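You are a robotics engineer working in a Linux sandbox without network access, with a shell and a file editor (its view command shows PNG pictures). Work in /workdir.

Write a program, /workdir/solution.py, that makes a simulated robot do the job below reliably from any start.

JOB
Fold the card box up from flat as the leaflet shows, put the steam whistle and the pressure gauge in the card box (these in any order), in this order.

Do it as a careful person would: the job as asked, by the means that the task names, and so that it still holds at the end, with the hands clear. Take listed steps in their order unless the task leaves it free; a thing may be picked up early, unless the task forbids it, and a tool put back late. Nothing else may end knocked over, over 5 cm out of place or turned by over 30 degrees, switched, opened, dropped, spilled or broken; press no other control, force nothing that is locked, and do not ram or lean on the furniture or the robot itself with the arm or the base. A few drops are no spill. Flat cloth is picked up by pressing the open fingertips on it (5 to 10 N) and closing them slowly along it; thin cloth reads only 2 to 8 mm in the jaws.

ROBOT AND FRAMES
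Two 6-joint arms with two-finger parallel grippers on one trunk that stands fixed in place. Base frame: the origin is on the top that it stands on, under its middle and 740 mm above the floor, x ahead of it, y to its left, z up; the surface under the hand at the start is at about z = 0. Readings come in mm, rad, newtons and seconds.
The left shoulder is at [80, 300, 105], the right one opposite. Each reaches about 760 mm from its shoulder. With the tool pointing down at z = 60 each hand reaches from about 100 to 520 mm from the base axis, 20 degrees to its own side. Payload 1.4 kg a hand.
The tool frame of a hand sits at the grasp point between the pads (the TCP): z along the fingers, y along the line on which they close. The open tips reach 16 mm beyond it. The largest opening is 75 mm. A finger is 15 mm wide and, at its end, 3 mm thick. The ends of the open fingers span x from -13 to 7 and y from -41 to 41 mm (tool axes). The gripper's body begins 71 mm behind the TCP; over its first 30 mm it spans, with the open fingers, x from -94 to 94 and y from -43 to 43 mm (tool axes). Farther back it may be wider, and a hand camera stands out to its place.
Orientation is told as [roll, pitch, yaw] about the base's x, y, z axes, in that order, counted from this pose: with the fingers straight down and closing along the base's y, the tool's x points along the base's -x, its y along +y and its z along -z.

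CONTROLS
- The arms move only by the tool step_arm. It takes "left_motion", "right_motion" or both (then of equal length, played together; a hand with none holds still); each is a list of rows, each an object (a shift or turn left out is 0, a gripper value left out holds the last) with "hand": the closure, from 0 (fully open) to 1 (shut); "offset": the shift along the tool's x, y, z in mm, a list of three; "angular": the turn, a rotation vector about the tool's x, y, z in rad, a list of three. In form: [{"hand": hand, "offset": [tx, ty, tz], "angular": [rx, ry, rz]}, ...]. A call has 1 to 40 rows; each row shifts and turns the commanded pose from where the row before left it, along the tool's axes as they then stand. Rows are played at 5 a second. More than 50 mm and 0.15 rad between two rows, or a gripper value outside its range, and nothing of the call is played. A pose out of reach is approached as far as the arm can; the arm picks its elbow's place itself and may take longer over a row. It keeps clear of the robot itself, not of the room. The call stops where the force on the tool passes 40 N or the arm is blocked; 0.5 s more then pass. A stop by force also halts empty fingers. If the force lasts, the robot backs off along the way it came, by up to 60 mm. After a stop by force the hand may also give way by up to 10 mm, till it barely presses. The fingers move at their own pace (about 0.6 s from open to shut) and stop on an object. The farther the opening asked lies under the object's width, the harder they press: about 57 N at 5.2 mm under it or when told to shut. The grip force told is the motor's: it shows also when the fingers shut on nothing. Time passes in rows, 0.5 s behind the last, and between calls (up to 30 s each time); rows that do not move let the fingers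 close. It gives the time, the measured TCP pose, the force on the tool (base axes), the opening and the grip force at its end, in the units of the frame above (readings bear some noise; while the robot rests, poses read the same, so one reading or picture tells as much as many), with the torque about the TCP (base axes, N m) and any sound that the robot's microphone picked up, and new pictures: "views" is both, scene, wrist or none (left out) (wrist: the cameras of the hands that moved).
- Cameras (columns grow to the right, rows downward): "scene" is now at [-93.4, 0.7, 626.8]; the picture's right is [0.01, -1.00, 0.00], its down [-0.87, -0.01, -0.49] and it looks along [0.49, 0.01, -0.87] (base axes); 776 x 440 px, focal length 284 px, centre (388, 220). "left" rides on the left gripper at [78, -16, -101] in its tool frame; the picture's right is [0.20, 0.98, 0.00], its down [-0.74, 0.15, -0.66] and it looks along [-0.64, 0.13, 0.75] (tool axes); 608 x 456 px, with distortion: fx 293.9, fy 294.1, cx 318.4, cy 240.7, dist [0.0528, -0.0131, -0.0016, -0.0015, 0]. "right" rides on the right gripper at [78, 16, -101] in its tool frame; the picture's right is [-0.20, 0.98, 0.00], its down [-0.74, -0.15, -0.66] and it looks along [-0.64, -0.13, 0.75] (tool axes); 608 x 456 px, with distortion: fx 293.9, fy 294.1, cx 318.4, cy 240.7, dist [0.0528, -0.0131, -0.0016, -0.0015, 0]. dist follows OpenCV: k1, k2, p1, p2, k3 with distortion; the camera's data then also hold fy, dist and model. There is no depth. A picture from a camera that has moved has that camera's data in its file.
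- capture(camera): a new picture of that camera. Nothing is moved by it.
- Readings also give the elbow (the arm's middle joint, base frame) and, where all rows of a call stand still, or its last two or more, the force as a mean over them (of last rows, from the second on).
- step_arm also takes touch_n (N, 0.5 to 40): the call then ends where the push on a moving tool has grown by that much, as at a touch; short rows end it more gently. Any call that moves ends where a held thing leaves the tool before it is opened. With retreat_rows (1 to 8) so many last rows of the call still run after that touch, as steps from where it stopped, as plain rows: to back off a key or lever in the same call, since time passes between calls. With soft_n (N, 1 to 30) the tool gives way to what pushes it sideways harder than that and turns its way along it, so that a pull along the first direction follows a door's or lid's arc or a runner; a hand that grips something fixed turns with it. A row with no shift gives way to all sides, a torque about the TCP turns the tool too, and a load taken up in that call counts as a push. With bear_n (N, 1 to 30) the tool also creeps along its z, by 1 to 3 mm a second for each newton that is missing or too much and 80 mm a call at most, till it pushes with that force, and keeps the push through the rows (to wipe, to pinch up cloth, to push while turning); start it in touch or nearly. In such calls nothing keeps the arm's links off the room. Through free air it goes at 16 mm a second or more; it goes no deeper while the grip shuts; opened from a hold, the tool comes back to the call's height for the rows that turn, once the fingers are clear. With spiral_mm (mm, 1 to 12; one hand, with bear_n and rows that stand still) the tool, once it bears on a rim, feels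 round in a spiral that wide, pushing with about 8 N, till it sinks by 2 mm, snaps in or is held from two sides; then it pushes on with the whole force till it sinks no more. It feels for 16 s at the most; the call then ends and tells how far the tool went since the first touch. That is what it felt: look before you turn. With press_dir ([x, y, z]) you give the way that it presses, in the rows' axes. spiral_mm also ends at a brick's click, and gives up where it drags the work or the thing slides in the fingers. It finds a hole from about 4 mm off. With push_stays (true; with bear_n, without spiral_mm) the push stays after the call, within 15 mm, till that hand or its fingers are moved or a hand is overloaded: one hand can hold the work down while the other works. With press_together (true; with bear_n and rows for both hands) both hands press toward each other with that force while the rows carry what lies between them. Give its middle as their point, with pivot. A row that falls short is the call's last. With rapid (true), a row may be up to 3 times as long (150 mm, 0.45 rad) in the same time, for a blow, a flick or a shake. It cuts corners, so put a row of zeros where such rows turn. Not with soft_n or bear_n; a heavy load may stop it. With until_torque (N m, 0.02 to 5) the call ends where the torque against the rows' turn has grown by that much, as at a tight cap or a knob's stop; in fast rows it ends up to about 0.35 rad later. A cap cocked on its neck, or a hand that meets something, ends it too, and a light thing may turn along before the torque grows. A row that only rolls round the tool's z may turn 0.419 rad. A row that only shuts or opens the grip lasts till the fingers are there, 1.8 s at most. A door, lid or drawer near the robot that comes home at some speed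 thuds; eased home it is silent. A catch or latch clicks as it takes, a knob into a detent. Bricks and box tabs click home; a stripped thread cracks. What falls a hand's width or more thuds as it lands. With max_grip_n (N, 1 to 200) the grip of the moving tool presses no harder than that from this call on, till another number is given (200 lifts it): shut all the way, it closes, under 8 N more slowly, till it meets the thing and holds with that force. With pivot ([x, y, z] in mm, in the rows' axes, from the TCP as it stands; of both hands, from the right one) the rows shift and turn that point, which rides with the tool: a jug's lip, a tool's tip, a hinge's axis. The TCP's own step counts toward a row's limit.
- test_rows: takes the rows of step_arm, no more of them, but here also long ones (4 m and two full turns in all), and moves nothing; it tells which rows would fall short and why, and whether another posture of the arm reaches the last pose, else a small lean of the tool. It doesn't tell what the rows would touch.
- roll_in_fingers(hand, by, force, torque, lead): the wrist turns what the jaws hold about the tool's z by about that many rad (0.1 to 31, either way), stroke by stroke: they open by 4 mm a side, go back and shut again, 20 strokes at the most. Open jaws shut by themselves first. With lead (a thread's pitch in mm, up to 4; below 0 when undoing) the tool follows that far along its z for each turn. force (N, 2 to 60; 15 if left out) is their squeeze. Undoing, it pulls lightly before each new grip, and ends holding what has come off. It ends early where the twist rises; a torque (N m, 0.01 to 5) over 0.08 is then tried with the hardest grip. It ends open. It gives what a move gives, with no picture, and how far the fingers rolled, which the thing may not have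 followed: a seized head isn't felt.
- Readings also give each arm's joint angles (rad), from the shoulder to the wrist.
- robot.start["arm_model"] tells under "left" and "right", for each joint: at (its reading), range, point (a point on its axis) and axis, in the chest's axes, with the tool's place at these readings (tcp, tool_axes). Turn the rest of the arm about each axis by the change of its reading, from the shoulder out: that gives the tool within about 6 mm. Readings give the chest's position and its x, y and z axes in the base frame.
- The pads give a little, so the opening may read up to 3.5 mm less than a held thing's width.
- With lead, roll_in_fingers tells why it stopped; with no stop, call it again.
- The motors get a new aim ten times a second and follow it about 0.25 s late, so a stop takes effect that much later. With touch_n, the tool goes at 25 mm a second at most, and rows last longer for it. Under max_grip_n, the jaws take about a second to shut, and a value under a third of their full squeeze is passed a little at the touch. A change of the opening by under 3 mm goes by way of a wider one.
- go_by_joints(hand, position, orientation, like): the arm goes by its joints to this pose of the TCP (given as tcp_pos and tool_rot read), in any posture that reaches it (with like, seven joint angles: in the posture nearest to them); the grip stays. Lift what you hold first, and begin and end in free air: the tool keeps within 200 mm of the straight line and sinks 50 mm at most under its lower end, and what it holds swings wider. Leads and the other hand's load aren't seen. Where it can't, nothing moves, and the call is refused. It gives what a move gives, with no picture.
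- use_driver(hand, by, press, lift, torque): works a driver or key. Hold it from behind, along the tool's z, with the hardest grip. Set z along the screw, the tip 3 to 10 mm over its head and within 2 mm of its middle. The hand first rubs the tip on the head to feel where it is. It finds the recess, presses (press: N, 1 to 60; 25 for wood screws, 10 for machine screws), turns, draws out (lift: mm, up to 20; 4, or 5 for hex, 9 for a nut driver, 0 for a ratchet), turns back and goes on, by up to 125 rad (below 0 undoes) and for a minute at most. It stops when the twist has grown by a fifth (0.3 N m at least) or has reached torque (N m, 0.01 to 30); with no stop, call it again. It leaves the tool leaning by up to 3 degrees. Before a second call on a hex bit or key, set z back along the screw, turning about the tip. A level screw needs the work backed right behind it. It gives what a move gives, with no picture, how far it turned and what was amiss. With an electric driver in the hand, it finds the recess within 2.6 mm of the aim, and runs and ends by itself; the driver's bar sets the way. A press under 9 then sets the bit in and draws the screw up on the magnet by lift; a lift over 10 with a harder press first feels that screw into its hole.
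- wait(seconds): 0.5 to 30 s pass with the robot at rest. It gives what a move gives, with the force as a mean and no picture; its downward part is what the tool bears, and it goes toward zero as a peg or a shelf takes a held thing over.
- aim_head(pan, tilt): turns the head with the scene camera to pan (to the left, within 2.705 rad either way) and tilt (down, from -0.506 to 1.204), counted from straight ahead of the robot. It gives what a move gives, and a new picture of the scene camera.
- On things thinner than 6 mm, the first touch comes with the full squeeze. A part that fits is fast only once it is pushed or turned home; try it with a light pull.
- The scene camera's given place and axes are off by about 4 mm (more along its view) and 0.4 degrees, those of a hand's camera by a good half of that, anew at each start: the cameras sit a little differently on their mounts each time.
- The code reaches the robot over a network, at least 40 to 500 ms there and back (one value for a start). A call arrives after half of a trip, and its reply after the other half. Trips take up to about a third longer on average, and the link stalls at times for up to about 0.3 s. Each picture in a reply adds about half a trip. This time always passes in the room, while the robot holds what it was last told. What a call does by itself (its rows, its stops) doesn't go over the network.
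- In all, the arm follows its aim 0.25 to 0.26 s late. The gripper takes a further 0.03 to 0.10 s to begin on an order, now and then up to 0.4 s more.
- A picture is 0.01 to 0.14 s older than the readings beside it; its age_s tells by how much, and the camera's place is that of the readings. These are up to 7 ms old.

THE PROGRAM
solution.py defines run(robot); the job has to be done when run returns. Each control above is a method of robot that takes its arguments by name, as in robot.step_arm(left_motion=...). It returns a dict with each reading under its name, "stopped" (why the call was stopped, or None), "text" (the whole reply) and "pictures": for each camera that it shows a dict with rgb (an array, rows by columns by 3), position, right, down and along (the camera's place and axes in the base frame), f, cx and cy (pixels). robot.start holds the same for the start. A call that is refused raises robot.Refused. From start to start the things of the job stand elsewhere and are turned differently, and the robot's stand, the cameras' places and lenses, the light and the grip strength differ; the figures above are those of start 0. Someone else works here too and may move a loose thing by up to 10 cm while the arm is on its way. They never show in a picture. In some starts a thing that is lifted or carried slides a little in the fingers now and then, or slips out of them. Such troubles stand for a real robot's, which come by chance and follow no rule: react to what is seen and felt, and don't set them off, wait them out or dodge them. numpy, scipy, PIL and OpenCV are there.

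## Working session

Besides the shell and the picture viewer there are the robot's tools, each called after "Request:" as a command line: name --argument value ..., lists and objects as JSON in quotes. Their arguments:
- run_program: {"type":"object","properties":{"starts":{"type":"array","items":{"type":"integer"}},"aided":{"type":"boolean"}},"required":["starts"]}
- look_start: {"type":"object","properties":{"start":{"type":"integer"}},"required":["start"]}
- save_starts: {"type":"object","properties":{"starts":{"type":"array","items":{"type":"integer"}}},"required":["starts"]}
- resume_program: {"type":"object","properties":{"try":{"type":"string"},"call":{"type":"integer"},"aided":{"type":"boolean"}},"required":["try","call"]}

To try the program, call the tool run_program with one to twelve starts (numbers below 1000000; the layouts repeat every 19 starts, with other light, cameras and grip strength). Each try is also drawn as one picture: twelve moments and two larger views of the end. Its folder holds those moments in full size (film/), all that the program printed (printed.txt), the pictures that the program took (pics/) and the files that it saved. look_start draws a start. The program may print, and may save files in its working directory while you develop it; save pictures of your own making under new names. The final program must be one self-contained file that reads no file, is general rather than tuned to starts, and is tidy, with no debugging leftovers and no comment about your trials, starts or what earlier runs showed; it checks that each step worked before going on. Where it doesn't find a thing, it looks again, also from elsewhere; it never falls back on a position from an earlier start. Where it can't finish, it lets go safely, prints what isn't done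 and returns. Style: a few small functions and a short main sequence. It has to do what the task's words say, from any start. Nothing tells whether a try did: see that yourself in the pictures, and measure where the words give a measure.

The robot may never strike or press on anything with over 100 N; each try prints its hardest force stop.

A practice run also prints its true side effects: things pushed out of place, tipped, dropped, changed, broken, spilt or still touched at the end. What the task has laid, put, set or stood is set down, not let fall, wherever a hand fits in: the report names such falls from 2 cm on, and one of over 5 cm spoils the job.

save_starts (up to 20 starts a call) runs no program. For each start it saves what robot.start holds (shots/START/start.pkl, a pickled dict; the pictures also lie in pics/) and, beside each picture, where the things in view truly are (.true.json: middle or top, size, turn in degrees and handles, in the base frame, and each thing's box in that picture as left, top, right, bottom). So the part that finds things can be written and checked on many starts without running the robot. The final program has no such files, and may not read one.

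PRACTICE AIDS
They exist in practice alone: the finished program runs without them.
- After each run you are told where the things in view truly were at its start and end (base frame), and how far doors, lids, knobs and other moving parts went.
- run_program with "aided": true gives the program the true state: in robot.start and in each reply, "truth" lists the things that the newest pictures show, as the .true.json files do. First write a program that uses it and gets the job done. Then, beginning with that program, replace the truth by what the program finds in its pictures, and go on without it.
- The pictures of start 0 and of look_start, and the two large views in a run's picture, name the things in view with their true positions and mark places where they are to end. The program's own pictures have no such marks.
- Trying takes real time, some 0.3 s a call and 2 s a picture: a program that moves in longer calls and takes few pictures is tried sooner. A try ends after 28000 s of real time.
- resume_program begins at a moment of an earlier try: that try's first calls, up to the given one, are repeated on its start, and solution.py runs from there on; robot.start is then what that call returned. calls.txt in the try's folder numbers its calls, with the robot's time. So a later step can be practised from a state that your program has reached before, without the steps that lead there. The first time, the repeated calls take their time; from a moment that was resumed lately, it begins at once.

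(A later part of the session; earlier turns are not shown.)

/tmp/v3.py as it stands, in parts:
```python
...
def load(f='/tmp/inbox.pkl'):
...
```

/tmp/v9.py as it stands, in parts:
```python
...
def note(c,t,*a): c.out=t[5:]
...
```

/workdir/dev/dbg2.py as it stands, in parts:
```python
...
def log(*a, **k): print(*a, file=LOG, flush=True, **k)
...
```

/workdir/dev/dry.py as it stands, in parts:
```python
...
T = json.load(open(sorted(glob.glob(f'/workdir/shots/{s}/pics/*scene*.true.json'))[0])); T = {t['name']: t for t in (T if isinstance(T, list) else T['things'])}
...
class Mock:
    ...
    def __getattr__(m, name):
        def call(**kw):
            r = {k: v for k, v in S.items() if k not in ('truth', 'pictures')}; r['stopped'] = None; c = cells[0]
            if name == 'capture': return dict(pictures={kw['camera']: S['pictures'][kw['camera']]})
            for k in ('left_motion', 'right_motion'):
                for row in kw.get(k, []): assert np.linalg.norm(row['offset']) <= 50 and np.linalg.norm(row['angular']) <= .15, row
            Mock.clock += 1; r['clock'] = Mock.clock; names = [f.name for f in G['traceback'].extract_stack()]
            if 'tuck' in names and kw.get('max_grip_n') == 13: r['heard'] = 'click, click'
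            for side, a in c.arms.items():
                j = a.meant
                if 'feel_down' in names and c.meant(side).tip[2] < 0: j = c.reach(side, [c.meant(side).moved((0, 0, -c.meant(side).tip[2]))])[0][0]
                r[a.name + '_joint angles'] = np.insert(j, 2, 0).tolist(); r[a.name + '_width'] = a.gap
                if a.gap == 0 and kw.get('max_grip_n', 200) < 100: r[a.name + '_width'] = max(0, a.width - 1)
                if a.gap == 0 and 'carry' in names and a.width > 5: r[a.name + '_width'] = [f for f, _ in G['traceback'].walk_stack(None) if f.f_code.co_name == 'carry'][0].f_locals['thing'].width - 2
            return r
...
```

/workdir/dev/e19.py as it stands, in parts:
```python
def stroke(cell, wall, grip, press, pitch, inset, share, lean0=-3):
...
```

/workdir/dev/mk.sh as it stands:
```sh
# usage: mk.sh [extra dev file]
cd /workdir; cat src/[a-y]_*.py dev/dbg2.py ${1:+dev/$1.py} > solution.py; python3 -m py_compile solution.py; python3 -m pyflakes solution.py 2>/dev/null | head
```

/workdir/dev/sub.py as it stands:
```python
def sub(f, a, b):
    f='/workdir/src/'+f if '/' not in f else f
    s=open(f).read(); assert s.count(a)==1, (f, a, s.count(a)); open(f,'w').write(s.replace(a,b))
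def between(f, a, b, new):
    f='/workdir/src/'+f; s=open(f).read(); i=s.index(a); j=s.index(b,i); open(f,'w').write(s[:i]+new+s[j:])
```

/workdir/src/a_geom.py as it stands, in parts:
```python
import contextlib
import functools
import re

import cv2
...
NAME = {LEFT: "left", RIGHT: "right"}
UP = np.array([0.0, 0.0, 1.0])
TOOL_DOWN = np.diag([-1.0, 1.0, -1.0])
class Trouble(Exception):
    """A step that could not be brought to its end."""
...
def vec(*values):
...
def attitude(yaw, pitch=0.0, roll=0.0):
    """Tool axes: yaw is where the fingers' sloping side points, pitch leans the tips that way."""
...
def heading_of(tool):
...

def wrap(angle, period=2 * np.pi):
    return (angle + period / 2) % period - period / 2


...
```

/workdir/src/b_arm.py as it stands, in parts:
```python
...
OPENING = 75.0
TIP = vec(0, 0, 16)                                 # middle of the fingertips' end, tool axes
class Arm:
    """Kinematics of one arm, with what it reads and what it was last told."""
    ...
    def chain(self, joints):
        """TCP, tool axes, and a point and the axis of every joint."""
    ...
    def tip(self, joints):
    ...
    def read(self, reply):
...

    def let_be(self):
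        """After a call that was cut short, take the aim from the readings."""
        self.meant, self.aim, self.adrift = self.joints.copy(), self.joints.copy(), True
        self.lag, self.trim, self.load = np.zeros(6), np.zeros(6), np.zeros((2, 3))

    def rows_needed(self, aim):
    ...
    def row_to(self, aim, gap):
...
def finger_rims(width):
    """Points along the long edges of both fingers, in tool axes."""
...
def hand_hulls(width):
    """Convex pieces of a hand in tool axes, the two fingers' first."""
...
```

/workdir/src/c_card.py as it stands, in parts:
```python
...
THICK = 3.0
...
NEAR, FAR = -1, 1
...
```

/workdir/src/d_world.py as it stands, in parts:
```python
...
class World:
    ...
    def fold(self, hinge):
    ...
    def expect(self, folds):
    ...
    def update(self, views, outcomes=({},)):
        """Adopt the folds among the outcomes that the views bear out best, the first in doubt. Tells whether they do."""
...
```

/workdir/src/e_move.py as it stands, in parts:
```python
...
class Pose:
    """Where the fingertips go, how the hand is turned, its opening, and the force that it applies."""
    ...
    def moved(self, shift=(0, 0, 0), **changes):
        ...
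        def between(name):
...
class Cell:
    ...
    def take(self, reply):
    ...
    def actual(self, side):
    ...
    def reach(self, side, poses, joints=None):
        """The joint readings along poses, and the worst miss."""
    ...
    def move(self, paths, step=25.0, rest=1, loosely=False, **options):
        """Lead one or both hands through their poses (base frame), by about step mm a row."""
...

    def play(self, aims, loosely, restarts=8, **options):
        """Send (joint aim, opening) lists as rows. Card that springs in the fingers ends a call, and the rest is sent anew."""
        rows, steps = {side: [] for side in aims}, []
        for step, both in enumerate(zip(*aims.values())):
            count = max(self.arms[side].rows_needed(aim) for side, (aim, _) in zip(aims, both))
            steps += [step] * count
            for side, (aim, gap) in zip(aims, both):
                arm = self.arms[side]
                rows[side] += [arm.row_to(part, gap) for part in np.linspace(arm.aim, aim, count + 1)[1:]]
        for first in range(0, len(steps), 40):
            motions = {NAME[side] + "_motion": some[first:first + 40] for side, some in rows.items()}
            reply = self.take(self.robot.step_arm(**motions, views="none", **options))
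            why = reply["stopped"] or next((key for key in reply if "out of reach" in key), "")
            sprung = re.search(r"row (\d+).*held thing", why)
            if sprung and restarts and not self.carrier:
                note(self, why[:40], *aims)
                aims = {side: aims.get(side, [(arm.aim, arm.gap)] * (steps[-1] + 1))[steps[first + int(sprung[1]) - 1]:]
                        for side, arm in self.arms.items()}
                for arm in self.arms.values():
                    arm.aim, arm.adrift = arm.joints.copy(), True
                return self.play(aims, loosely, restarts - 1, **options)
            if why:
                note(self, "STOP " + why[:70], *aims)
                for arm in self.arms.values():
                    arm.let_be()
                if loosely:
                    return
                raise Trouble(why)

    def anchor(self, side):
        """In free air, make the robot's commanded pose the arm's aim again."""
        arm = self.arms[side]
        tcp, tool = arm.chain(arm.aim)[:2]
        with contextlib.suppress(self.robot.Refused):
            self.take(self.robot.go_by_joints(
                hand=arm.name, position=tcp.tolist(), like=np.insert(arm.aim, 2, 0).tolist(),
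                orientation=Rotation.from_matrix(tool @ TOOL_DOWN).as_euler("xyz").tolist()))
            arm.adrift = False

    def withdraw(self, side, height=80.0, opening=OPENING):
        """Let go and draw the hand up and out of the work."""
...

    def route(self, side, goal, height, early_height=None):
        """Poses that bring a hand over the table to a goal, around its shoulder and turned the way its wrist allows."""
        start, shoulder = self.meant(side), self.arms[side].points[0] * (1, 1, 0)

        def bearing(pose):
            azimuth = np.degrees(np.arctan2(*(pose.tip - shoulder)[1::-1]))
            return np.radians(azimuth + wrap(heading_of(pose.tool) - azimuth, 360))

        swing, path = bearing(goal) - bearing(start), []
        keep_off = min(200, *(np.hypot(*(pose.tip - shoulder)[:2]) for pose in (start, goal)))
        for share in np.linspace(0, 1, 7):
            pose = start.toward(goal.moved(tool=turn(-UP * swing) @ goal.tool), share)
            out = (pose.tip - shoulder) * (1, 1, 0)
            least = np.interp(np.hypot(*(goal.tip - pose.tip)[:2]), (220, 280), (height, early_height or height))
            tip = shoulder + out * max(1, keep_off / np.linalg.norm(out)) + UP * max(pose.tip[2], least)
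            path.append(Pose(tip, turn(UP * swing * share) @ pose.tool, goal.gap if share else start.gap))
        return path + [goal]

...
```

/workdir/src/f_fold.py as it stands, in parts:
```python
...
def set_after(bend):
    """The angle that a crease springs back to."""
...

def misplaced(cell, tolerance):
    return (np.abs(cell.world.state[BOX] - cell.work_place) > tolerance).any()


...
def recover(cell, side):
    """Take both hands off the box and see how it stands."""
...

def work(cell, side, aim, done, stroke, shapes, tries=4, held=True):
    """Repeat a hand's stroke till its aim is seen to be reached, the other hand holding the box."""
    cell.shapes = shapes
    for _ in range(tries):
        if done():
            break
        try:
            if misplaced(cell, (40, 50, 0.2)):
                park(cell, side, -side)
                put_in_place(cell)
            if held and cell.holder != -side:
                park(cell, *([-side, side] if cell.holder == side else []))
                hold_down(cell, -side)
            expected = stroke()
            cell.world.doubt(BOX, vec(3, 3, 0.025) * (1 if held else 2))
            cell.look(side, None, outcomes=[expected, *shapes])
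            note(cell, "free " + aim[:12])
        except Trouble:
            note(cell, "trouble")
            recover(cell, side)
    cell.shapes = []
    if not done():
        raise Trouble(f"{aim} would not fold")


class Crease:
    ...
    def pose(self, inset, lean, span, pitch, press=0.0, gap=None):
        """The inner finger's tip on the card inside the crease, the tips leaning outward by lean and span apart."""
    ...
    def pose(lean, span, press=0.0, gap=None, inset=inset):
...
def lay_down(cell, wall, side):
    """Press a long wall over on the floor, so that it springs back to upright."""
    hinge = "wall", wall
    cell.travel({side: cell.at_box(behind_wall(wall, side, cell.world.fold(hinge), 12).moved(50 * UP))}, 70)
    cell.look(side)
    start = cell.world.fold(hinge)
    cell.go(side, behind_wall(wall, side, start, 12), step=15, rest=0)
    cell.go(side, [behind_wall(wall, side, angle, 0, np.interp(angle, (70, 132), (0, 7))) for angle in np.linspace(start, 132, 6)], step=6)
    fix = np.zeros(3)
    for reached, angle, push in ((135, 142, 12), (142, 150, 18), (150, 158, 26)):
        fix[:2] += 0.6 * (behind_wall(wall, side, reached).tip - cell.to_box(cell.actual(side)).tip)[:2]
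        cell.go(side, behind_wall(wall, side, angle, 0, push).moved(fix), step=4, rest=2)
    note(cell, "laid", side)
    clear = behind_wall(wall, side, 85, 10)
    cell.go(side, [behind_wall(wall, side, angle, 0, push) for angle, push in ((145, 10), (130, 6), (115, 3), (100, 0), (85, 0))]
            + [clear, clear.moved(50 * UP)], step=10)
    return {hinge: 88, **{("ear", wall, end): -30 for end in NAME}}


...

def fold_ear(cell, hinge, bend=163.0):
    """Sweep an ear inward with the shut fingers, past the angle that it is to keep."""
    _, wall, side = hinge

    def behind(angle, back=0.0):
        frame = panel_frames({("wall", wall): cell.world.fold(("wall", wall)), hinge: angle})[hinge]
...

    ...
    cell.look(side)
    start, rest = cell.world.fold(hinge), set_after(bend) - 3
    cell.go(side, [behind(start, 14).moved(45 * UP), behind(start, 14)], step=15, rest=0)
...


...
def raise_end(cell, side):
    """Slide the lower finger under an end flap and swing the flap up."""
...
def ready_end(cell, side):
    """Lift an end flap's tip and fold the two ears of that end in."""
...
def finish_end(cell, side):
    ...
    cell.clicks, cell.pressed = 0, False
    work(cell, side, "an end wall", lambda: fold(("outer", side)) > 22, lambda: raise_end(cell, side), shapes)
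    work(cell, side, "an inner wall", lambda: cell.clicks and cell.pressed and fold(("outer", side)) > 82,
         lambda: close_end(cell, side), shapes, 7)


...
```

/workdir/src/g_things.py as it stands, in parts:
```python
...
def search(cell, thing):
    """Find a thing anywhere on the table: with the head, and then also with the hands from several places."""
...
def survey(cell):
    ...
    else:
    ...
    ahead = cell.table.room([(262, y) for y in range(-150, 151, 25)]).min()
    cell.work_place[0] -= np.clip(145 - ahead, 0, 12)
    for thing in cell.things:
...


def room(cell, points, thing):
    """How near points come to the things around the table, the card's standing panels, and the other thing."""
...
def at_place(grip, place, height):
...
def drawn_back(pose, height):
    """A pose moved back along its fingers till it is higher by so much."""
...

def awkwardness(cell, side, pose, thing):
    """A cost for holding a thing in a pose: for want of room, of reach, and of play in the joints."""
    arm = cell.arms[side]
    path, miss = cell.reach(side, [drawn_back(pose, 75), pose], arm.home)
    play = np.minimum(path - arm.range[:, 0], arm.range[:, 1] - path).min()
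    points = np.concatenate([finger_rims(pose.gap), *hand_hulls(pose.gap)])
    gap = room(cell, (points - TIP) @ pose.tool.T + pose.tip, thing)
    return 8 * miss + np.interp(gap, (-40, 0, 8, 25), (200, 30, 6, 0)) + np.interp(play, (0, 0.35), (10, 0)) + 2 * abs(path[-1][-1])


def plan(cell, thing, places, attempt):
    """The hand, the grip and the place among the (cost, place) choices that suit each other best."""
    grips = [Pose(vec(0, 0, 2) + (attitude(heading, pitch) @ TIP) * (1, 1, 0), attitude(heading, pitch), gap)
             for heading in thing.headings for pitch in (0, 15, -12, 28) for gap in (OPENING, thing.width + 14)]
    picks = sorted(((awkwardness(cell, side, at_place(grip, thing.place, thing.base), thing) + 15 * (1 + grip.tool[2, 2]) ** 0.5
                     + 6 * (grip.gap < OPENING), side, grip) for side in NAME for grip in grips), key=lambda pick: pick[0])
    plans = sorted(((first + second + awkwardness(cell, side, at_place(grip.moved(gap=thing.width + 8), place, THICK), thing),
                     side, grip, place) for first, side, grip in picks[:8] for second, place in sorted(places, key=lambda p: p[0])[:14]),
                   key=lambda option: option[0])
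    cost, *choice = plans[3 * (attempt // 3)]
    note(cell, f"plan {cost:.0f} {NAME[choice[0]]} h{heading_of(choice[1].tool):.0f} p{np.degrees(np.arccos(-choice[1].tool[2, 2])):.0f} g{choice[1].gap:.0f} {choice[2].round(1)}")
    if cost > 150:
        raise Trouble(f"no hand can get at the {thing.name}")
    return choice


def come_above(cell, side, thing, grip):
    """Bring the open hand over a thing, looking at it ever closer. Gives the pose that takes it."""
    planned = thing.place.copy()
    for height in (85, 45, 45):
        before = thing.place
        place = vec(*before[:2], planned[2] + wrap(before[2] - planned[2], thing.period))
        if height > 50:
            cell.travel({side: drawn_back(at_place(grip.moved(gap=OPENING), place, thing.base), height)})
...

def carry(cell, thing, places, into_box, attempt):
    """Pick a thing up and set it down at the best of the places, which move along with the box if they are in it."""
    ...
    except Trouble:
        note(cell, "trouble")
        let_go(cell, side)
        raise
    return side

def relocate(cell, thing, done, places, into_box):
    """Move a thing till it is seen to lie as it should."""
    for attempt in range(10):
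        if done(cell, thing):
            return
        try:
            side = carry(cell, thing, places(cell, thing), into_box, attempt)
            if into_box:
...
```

Request:
run_program --starts '[0]' --aided true

```text
start 0: the program ran to its end; ended at 9 s after 103 calls; force stops 0; side effects: none; picture: runs/048_start0/film.png
truly, at the start (base frame, mm): card box middle [286.0, -50.0, 2.0], turned -73.0 degrees; steam whistle middle [429.0, 269.0, 14.0], turned 179.0 degrees; card box inside top [290.0, -49.0, 3.0], turned -73.0 degrees; pressure gauge middle [302.0, -314.0, 12.0], turned -52.0 degrees; card box right inner wall middle [335.0, -214.0, 2.0], turned to 0.0 degrees (shut 90.0, open 0.0); card box right wall top middle [327.0, -189.0, 2.0], turned to 0.0 degrees (shut 90.0, open 0.0); card box right outer wall middle [319.0, -162.0, 2.0], turned to 0.0 degrees (shut 90.0, open 0.0); card box right back ear middle [400.0, -138.0, 2.0], turned to 0.0 degrees (shut 90.0, open 0.0); card box right front ear middle [238.0, -186.0, 2.0], turned to 0.0 degrees (shut 90.0, open 0.0); card box left back ear middle [333.0, 86.0, 2.0], turned to 0.0 degrees (shut 90.0, open 0.0); card box left inner wall middle [237.0, 115.0, 2.0], turned to 0.0 degrees (shut 90.0, open 0.0); card box left wall top middle [244.0, 89.0, 2.0], turned to 0.0 degrees (shut 90.0, open 0.0); card box back wall middle [368.0, -25.0, 2.0], turned to 0.0 degrees (shut 90.0, open 0.0); card box left outer wall middle [252.0, 63.0, 2.0], turned to 0.0 degrees (shut 90.0, open 0.0); card box front wall middle [204.0, -74.0, 2.0], turned to 0.0 degrees (shut 90.0, open 0.0); box leaflet middle [605.0, 37.0, 133.0], turned -88.0 degrees
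truly, at the end (base frame, mm): card box middle [286.0, -50.0, 2.0], turned -73.0 degrees; steam whistle middle [429.0, 269.0, 14.0], turned 179.0 degrees; card box inside top [290.0, -49.0, 3.0], turned -73.0 degrees; pressure gauge middle [302.0, -314.0, 12.0], turned -52.0 degrees; card box right inner wall middle [335.0, -214.0, 2.0], turned to 0.0 degrees (shut 90.0, open 0.0); card box right wall top middle [327.0, -189.0, 2.0], turned to 0.0 degrees (shut 90.0, open 0.0); card box right outer wall middle [319.0, -162.0, 2.0], turned to 0.0 degrees (shut 90.0, open 0.0); card box right back ear middle [400.0, -138.0, 2.0], turned to 0.0 degrees (shut 90.0, open 0.0); card box right front ear middle [238.0, -186.0, 2.0], turned to 0.0 degrees (shut 90.0, open 0.0); card box left back ear middle [333.0, 86.0, 2.0], turned to 0.0 degrees (shut 90.0, open 0.0); card box left inner wall middle [237.0, 115.0, 2.0], turned to 0.0 degrees (shut 90.0, open 0.0); card box left wall top middle [244.0, 89.0, 2.0], turned to 0.0 degrees (shut 90.0, open 0.0); card box back wall middle [368.0, -25.0, 2.0], turned to 0.0 degrees (shut 90.0, open 0.0); card box left outer wall middle [252.0, 63.0, 2.0], turned to 0.0 degrees (shut 90.0, open 0.0); card box front wall middle [204.0, -74.0, 2.0], turned to 0.0 degrees (shut 90.0, open 0.0); box leaflet middle [605.0, 37.0, 133.0], turned -88.0 degrees
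truly, parts that move: card box right inner wall turns from 90 (shut) to 0 (open) degrees: 0 at the start, 0 to 0 on the way, 0 at the end; card box right wall top turns from 90 (shut) to 0 (open) degrees: 0 at the start, 0 to 0 on the way, 0 at the end; card box right outer wall turns from 90 (shut) to 0 (open) degrees: 0 at the start, 0 to 0 on the way, 0 at the end; card box right back ear turns from 90 (shut) to 0 (open) degrees: 0 at the start, 0 to 0 on the way, 0 at the end; card box right front ear turns from 90 (shut) to 0 (open) degrees: 0 at the start, 0 to 0 on the way, 0 at the end; card box left back ear turns from 90 (shut) to 0 (open) degrees: 0 at the start, 0 to 0 on the way, 0 at the end; card box left inner wall turns from 90 (shut) to 0 (open) degrees: 0 at the start, 0 to 0 on the way, 0 at the end; card box left wall top turns from 90 (shut) to 0 (open) degrees: 0 at the start, 0 to 0 on the way, 0 at the end
right hand would fall short: row 9 (row 9: the arm would meet the robot's body; short by 37.0 mm and 0.0 rad; no clear posture reaches the last pose from here; it does with the tool turned by [0.454, 0.262, 0.0] rad about the base axes)
```

```bash
cd /workdir; cat > /tmp/w5.py <<'E'
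exec(open('/workdir/dev/lib.py').read())
out,a=pickle.load(open('/workdir/runs/048_start0/probe.pkl','rb')); arm=Arm.__new__(Arm); vars(arm).update(a)
L=[]
for x,y,h,j,t in out:
    tcp,tool,pts,_=arm.chain(j); P=np.concatenate(hand_hulls(75))@tool.T+tcp; d=np.hypot(*(P-arm.points[0])[:,:2].T).min(); c=tcp+tool@vec(80,0,-114)
    L.append((d,f"{x},{y},h{h:.0f} d{d:.0f} camd {np.hypot(*(c-arm.points[0])[:2]):.0f} xmin{P[:,0].min():.0f} o{np.hypot(*P[:,:2].T).min():.0f} {'BAD '+re.search(r'short by [0-9.]+',t)[0][9:] if 'short' in t and 'short by' in t else 'ok'}"))
bad=[l for l in sorted(L) if 'BAD' in l[1]]; print(len(L),len(bad)); print('\n'.join(l[1] for l in bad if l[0]>35)); print('ok:'); print('\n'.join(l[1] for l in sorted(L) if 'ok' in l[1] and l[0]<62))
E
python3 /tmp/w5.py
```

```text
103 42
160,-300,h-90 d36 camd 128 xmin95 o232 BAD 12.0
160,-300,h90 d36 camd 128 xmin95 o227 BAD 10.0
190,-300,h0 d37 camd 50 xmin82 o282 BAD 53.0
130,-300,h-45 d42 camd 58 xmin32 o216 BAD 25.0
130,-300,h45 d42 camd 58 xmin32 o241 BAD 27.0
130,-180,h60 d43 camd 59 xmin50 o139 BAD 44.0
130,-420,h-60 d43 camd 59 xmin50 o328 BAD 44.0
190,-360,h-25 d46 camd 63 xmin79 o306 BAD 41.0
190,-240,h25 d46 camd 63 xmin79 o242 BAD 41.0
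130,-300,h0 d48 camd 10 xmin22 o266 BAD 31.0
160,-240,h-59 d53 camd 141 xmin79 o181 BAD 69.0
160,-360,h-121 d53 camd 141 xmin56 o315 BAD 68.0
160,-360,h59 d53 camd 141 xmin79 o290 BAD 64.0
160,-240,h121 d53 camd 141 xmin56 o196 BAD 65.0
160,-300,h45 d55 camd 71 xmin62 o261 BAD 4.0
160,-300,h-45 d55 camd 71 xmin62 o228 BAD 63.0
130,-240,h86 d55 camd 67 xmin65 o159 BAD 13.0
130,-360,h4 d55 camd 67 xmin20 o319 BAD 7.0
130,-240,h-4 d55 camd 67 xmin20 o203 BAD 7.0
130,-360,h-86 d55 camd 67 xmin65 o271 BAD 13.0
160,-420,h-50 d57 camd 76 xmin68 o338 BAD 19.0
160,-180,h50 d57 camd 76 xmin68 o179 BAD 19.0
160,-360,h14 d58 camd 82 xmin48 o329 BAD 13.0
160,-240,h76 d58 camd 82 xmin96 o179 BAD 14.0
190,-300,h-90 d66 camd 153 xmin125 o250 BAD 33.0
190,-300,h90 d66 camd 153 xmin125 o241 BAD 27.0
130,-420,h-105 d69 camd 100 xmin44 o334 BAD 16.0
130,-180,h105 d69 camd 100 xmin44 o114 BAD 32.0
130,-420,h-150 d75 camd 160 xmin16 o375 BAD 37.0
130,-180,h-30 d75 camd 160 xmin22 o112 BAD 28.0
130,-420,h30 d75 camd 160 xmin22 o364 BAD 16.0
130,-180,h150 d75 camd 160 xmin16 o112 BAD 42.0
130,-60,h119 d162 camd 202 xmin28 o30 BAD 13.0
ok:
160,-360,h-76 d58 camd 82 xmin96 o283 ok
160,-240,h-14 d58 camd 82 xmin48 o195 ok
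```

```bash
cd /workdir; cat > /tmp/e1.py <<'E'
exec(open('/workdir/dev/sub.py').read())
sub('a_geom.py','import contextlib\n','import contextlib\nimport copy\n')
sub('b_arm.py','''    def let_be(self):
        """After a call that was cut short, take the aim from the readings."""
        self.meant, self.aim, self.adrift = self.joints.copy(), self.joints.copy(), True
''','''    def let_be(self, aim):
        """After a call that was cut short at an aim, go on from the readings."""
        self.meant, self.aim, self.adrift = self.joints.copy(), aim.copy(), True
''')
between('e_move.py','    def play(','    def route(','''    def play(self, aims, loosely, restarts=8, **options):
        """Send (joint aim, opening) lists as rows. Card that springs in the fingers ends a call, and the rest is sent anew."""
        rows, steps = {side: [] for side in aims}, []
        for step, both in enumerate(zip(*aims.values())):
            count = max(self.arms[side].rows_needed(aim) for side, (aim, _) in zip(aims, both))
            steps += [step] * count
            for side, (aim, gap) in zip(aims, both):
                arm = self.arms[side]
                rows[side] += [arm.row_to(part, gap) for part in np.linspace(arm.aim, aim, count + 1)[1:]]
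        for first in range(0, len(steps), 40):
            motions = {NAME[side] + "_motion": some[first:first + 40] for side, some in rows.items()}
            reply = self.take(self.robot.step_arm(**motions, views="none", **options))
            why = reply["stopped"] or next((text for key, text in reply.items() if "out of reach" in key), "")
            if not why:
                continue
            row, short = re.search(r"row (\\d+)", why), re.search(r"short by ([\\d.]+) mm", why)
            last = steps[min(first + int(row[1]), len(steps)) - 1 if row else first]
            if "held thing" in why and restarts and not self.carrier:
                note(self, why[:40], *aims)
                aims = {side: aims.get(side, [(arm.aim, arm.gap)] * (steps[-1] + 1))[last:] for side, arm in self.arms.items()}
                for arm in self.arms.values():
                    arm.aim, arm.adrift = arm.joints.copy(), True
                return self.play(aims, loosely, restarts - 1, **options)
            note(self, "STOP " + why[:70], *aims)
            for side in NAME if reply["stopped"] else aims:
                self.arms[side].let_be(self.arms[side].joints if reply["stopped"] else aims[side][last][0])
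            if loosely or short and float(short[1]) < 6 and last >= steps[-1] - 1:
                return
            raise Trouble(why)

    def meets_body(self, side, poses):
        """Whether a hand on its way through poses would meet the robot's own body."""
        arm = copy.copy(self.arms[side])
        rows = [arm.row_to(joints, arm.gap) for joints in self.reach(side, poses)[0]]
        try:
            return "robot's body" in self.robot.test_rows(**{arm.name + "_motion": rows})["text"]
        except self.robot.Refused:
            return True

    def anchor(self, side):
        """In free air, make the robot's commanded pose the arm's aim again."""
        arm = self.arms[side]
        if arm.adrift:
            tcp, tool = arm.chain(arm.aim)[:2]
            with contextlib.suppress(self.robot.Refused):
                self.take(self.robot.go_by_joints(
                    hand=arm.name, position=tcp.tolist(), like=np.insert(arm.aim, 2, 0).tolist(),
                    orientation=Rotation.from_matrix(tool @ TOOL_DOWN).as_euler("xyz").tolist()))
                arm.adrift = False

    def withdraw(self, side, height=80.0, opening=OPENING):
        """Let go and draw the hand up and out of the work."""
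        arm, here = self.arms[side], self.actual(side)
        if here.tip[2] < height - 15:
            opened = arm.width > 1
            tool = attitude(heading_of(here.tool), 10) if opened and abs(here.tool[2, 1]) > 0.1 else here.tool
            upright = Pose(here.tip + UP, tool, arm.width + 3 * opened)
            loose = upright.moved(gap=opening * opened)
            self.move({side: [upright, loose, loose, loose.moved((height - here.tip[2]) * UP)]}, step=15, loosely=True, max_grip_n=200)
        self.anchor(side)
        if side == self.holder:
            self.holder = None

''')
sub('f_fold.py','''def work(cell, side, aim, done, stroke, shapes, tries=4, held=True):
    """Repeat a hand's stroke till its aim is seen to be reached, the other hand holding the box."""
    cell.shapes = shapes
''','''def work(cell, side, aim, done, stroke, shapes, tries=5, held=True):
    """Repeat a hand's stroke till its aim is seen to be reached, the other hand holding the box."""
    cell.shapes, tolerance = shapes, vec(40, 50, 0.13)
''')
sub('f_fold.py','misplaced(cell, (40, 50, 0.2))','misplaced(cell, tolerance)')
sub('f_fold.py','''            expected = stroke()
''','''            expected = stroke()
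            cell.anchor(side)
''')
sub('f_fold.py','''            note(cell, "trouble")
            recover(cell, side)
    cell.shapes = []''','''            note(cell, "trouble")
            recover(cell, side)
            tolerance *= 0.7
    cell.shapes = []''')
sub('f_fold.py','''def fold_ear(cell, hinge, bend=163.0):
    """Sweep an ear inward with the shut fingers, past the angle that it is to keep."""
    _, wall, side = hinge
''','''def fold_ear(cell, hinge):
    """Sweep an ear inward with the shut fingers, past the angle that it is to keep."""
    _, wall, side = hinge
    bend, rest = 168 if wall == NEAR else 163, 86
''')
sub('f_fold.py','start, rest = cell.world.fold(hinge), set_after(bend) - 3','start = cell.world.fold(hinge)')
sub('f_fold.py','''    work(cell, side, "an end wall", lambda: fold(("outer", side)) > 22, lambda: raise_end(cell, side), shapes)
''','''    for tries in (2, 2, 3):
        with contextlib.suppress(Trouble):
            work(cell, side, "an end wall", lambda: fold(("outer", side)) > 22, lambda: raise_end(cell, side), shapes, tries)
            break
        cell.world.expect({("ear", wall, side): 68 for wall in (NEAR, FAR)})
        ready_end(cell, side)
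    else:
        raise Trouble("an end wall would not fold")
''')
between('g_things.py','def awkwardness(','def come_above(','''def awkwardness(cell, side, pose, thing):
    """A cost for holding a thing in a pose: for want of room, of reach, and of play in the joints."""
    arm, above = cell.arms[side], drawn_back(pose, 80)
    path, miss = cell.reach(side, [above, pose], arm.home)
    play = np.minimum(path - arm.range[:, 0], arm.range[:, 1] - path).min()
    points = (np.concatenate([finger_rims(pose.gap), *hand_hulls(pose.gap)]) - TIP) @ pose.tool.T + pose.tip
    shoulder = np.hypot(*(points - arm.points[0]).T[:2]).min()
    cost = (8 * miss + np.interp(room(cell, points, thing), (-40, 0, 8, 25), (200, 30, 6, 0)) + np.interp(play, (0, 0.35), (10, 0))
            + np.interp(shoulder, (40, 55, 90), (200, 20, 0)) + 2 * abs(path[-1][-1]))
    if cost < 100 and (shoulder < 100 or np.hypot(*points.T[:2]).min() < 125):
        return cost + 150 * cell.meets_body(side, cell.route(side, above, 90) + [pose.moved(-10 * UP)])
    return cost


def plan(cell, thing, places, tried):
    """The hand, the grip and the place among the (cost, place) choices that suit each other best."""
    picks = []
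    for side, heading, pitch, gap in itertools.product(NAME, thing.headings, (0, 15, -12, 28, -25), (OPENING, thing.width + 14)):
        grip = Pose(2 * UP + attitude(heading, pitch) @ TIP * (1, 1, 0), attitude(heading, pitch), gap)
        cost = awkwardness(cell, side, at_place(grip, thing.place, thing.base), thing)
        picks.append((cost + abs(pitch) / 5 + 6 * (gap < OPENING) + 15 * tried.count((side, heading)), side, heading, grip))
    plans = [(first + second + awkwardness(cell, side, at_place(grip.moved(gap=thing.width + 8), place, THICK), thing),
              side, heading, grip, place)
             for first, side, heading, grip in sorted(picks, key=by_cost)[:8] for second, place in sorted(places, key=by_cost)[:14]]
    cost, side, heading, grip, place = min(plans, key=by_cost)
    note(cell, f"plan {cost:.0f} {NAME[side]} h{heading:.0f} p{np.degrees(np.arccos(-grip.tool[2, 2])):.0f} g{grip.gap:.0f} {place.round(1)}")
    if cost > 150 + 15 * len(tried):
        raise Trouble(f"no hand can get at the {thing.name}")
    tried.append((side, heading))
    return side, grip, place


''')
sub('a_geom.py','import functools\n','import functools\nimport itertools\n')
sub('a_geom.py','''def wrap(''','''def by_cost(choice):
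    return choice[0]


def wrap(''')
sub('g_things.py','def carry(cell, thing, places, into_box, attempt):','def carry(cell, thing, places, into_box, tried):')
sub('g_things.py','plan(cell, thing, places, attempt)','plan(cell, thing, places, tried)')
sub('g_things.py','''    for attempt in range(10):
''','''    tried = []
    for _ in range(10):
''')
sub('g_things.py','places(cell, thing), into_box, attempt)','places(cell, thing), into_box, tried)')
sub('/workdir/dev/dry.py',"r['stopped'] = None;","r['stopped'] = None; r['text'] = '';")
E
python3 /tmp/e1.py; sh dev/mk.sh; for s in 14 17; do python3 dev/dry.py $s & done; wait
```

```text
14 3 lines; 2 calls 3 s
   EXC AssertionError({'offset': [9.101892431062065, -13.578597291932454, 9.60907658422708], 'angular': [0.008964939475296372, -0.058053968666791175, -0.1539363164524353], 'hand': 0.0}) [('run', 1777), (
17 9 lines; 16 calls 5 s
   [plan 11 left h90 p0 g75 [320.  340.    4.7]] 2s #8 
   EXC AssertionError({'offset': [0.0009406892613022999, -0.0014544371339648922, 89.99981204571976], 'angular': [-9.617291008085924e-07, 6.57744108052837e-07, -4.024107101736308e-07], 'hand': 0.0}) [('ru
```

```bash
cd /workdir; sed -i "s/for row in kw.get(k, \[\]): assert np/for row in kw.get(k, []): assert name == 'test_rows' or np/" dev/dry.py; for s in 14 17; do python3 dev/dry.py $s & done; wait; for s in 33 36; do python3 dev/dry.py $s & done; wait
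```

```text
14 82 lines; 264 calls 16 s
   [plan 14 right h50 p0 g75 [ 320.  -340.     5.5]] 2s #28 
   [plan 27 left h-90 p15 g75 [288.    0.3   0. ]] 217s #228 
   [plan 28 right h50 p15 g75 [237.   -0.3  -0.4]] 233s #261 
17 88 lines; 287 calls 19 s
   [plan 11 left h90 p0 g75 [320.  340.    4.7]] 2s #8 
   [plan 16 right h50 p0 g75 [ 320.  -340.     5.5]] 16s #55 
   [plan 25 left h90 p15 g75 [288.    0.    3.1]] 240s #255 
   [plan 28 right h50 p15 g75 [237.    0.   -0.4]] 256s #288 
33 82 lines; 264 calls 19 s
   [plan 14 right h50 p0 g75 [ 320.  -340.     5.5]] 2s #28 
   [plan 29 left h-90 p15 g75 [288.    0.6   0. ]] 217s #228 
   [plan 28 right h50 p15 g75 [237.   -0.6  -0.4]] 233s #261 
36 88 lines; 287 calls 21 s
   [plan 11 left h90 p0 g75 [320.  340.    4.7]] 2s #8 
   [plan 16 right h50 p0 g75 [ 320.  -340.     5.5]] 16s #55 
   [plan 25 left h90 p15 g75 [288.    0.    3.1]] 240s #255 
   [plan 28 right h50 p15 g75 [237.    0.   -0.4]] 256s #288 
```

```bash
cd /workdir; cat > /tmp/w6.py <<'E'
exec(open('/workdir/dev/lib.py').read())
import sys
for d in sorted(sum((glob.glob(f'/workdir/runs/{r}*') for r in sys.argv[1:]),[])):
    R=pickle.load(open(d+'/rec.pkl','rb')); last=None; L=open(d+'/log.txt').read().split('\n')
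    for x in R:
        t=[t for t in x['r'].get('truth',[]) or [] if 'leaflet' in t['name']]
        if t:
            c=np.r_[t[0]['centre'],t[0]['yaw'],t[0]['tilt']]
            if last is not None and np.abs(c-last).max()>0.9:
                nxt=next((l for l in L if (m:=re.search(r's #(\d+)',l)) and int(m[1])>=x['n']),'')
                print(d[-7:],x['n'],last,c,nxt[:40])
            last=c
print(t or [t for x in R for t in x['r'].get('truth',[]) or [] if 'leaflet' in t['name']][0])
E
python3 /tmp/w6.py 046 047
```

```text
start53 230 [488. -70. 133. -92.   0.] [489. -69. 133. -92.   0.] [laid] 374s #234 | r (19,-67,11) e(-15,-
start53 235 [489. -69. 133. -92.   0.] [490. -69. 133. -92.   0.] [free a long wall] 379s #237 | N=70 F=90
[{'name': 'box leaflet', 'centre': [575.0, -37.0, 133.0], 'size': [420.0, 193.0, 265.0], 'yaw': -102.0, 'tilt': 0, 'foot_top_z': [0.0, 265.0]}]
```

```bash
cd /workdir; sed -i 's/np.clip(145 - ahead, 0, 12)/np.clip(148 - ahead, 0, 18)/' src/g_things.py; sh dev/mk.sh
```

```text
(no output)
```

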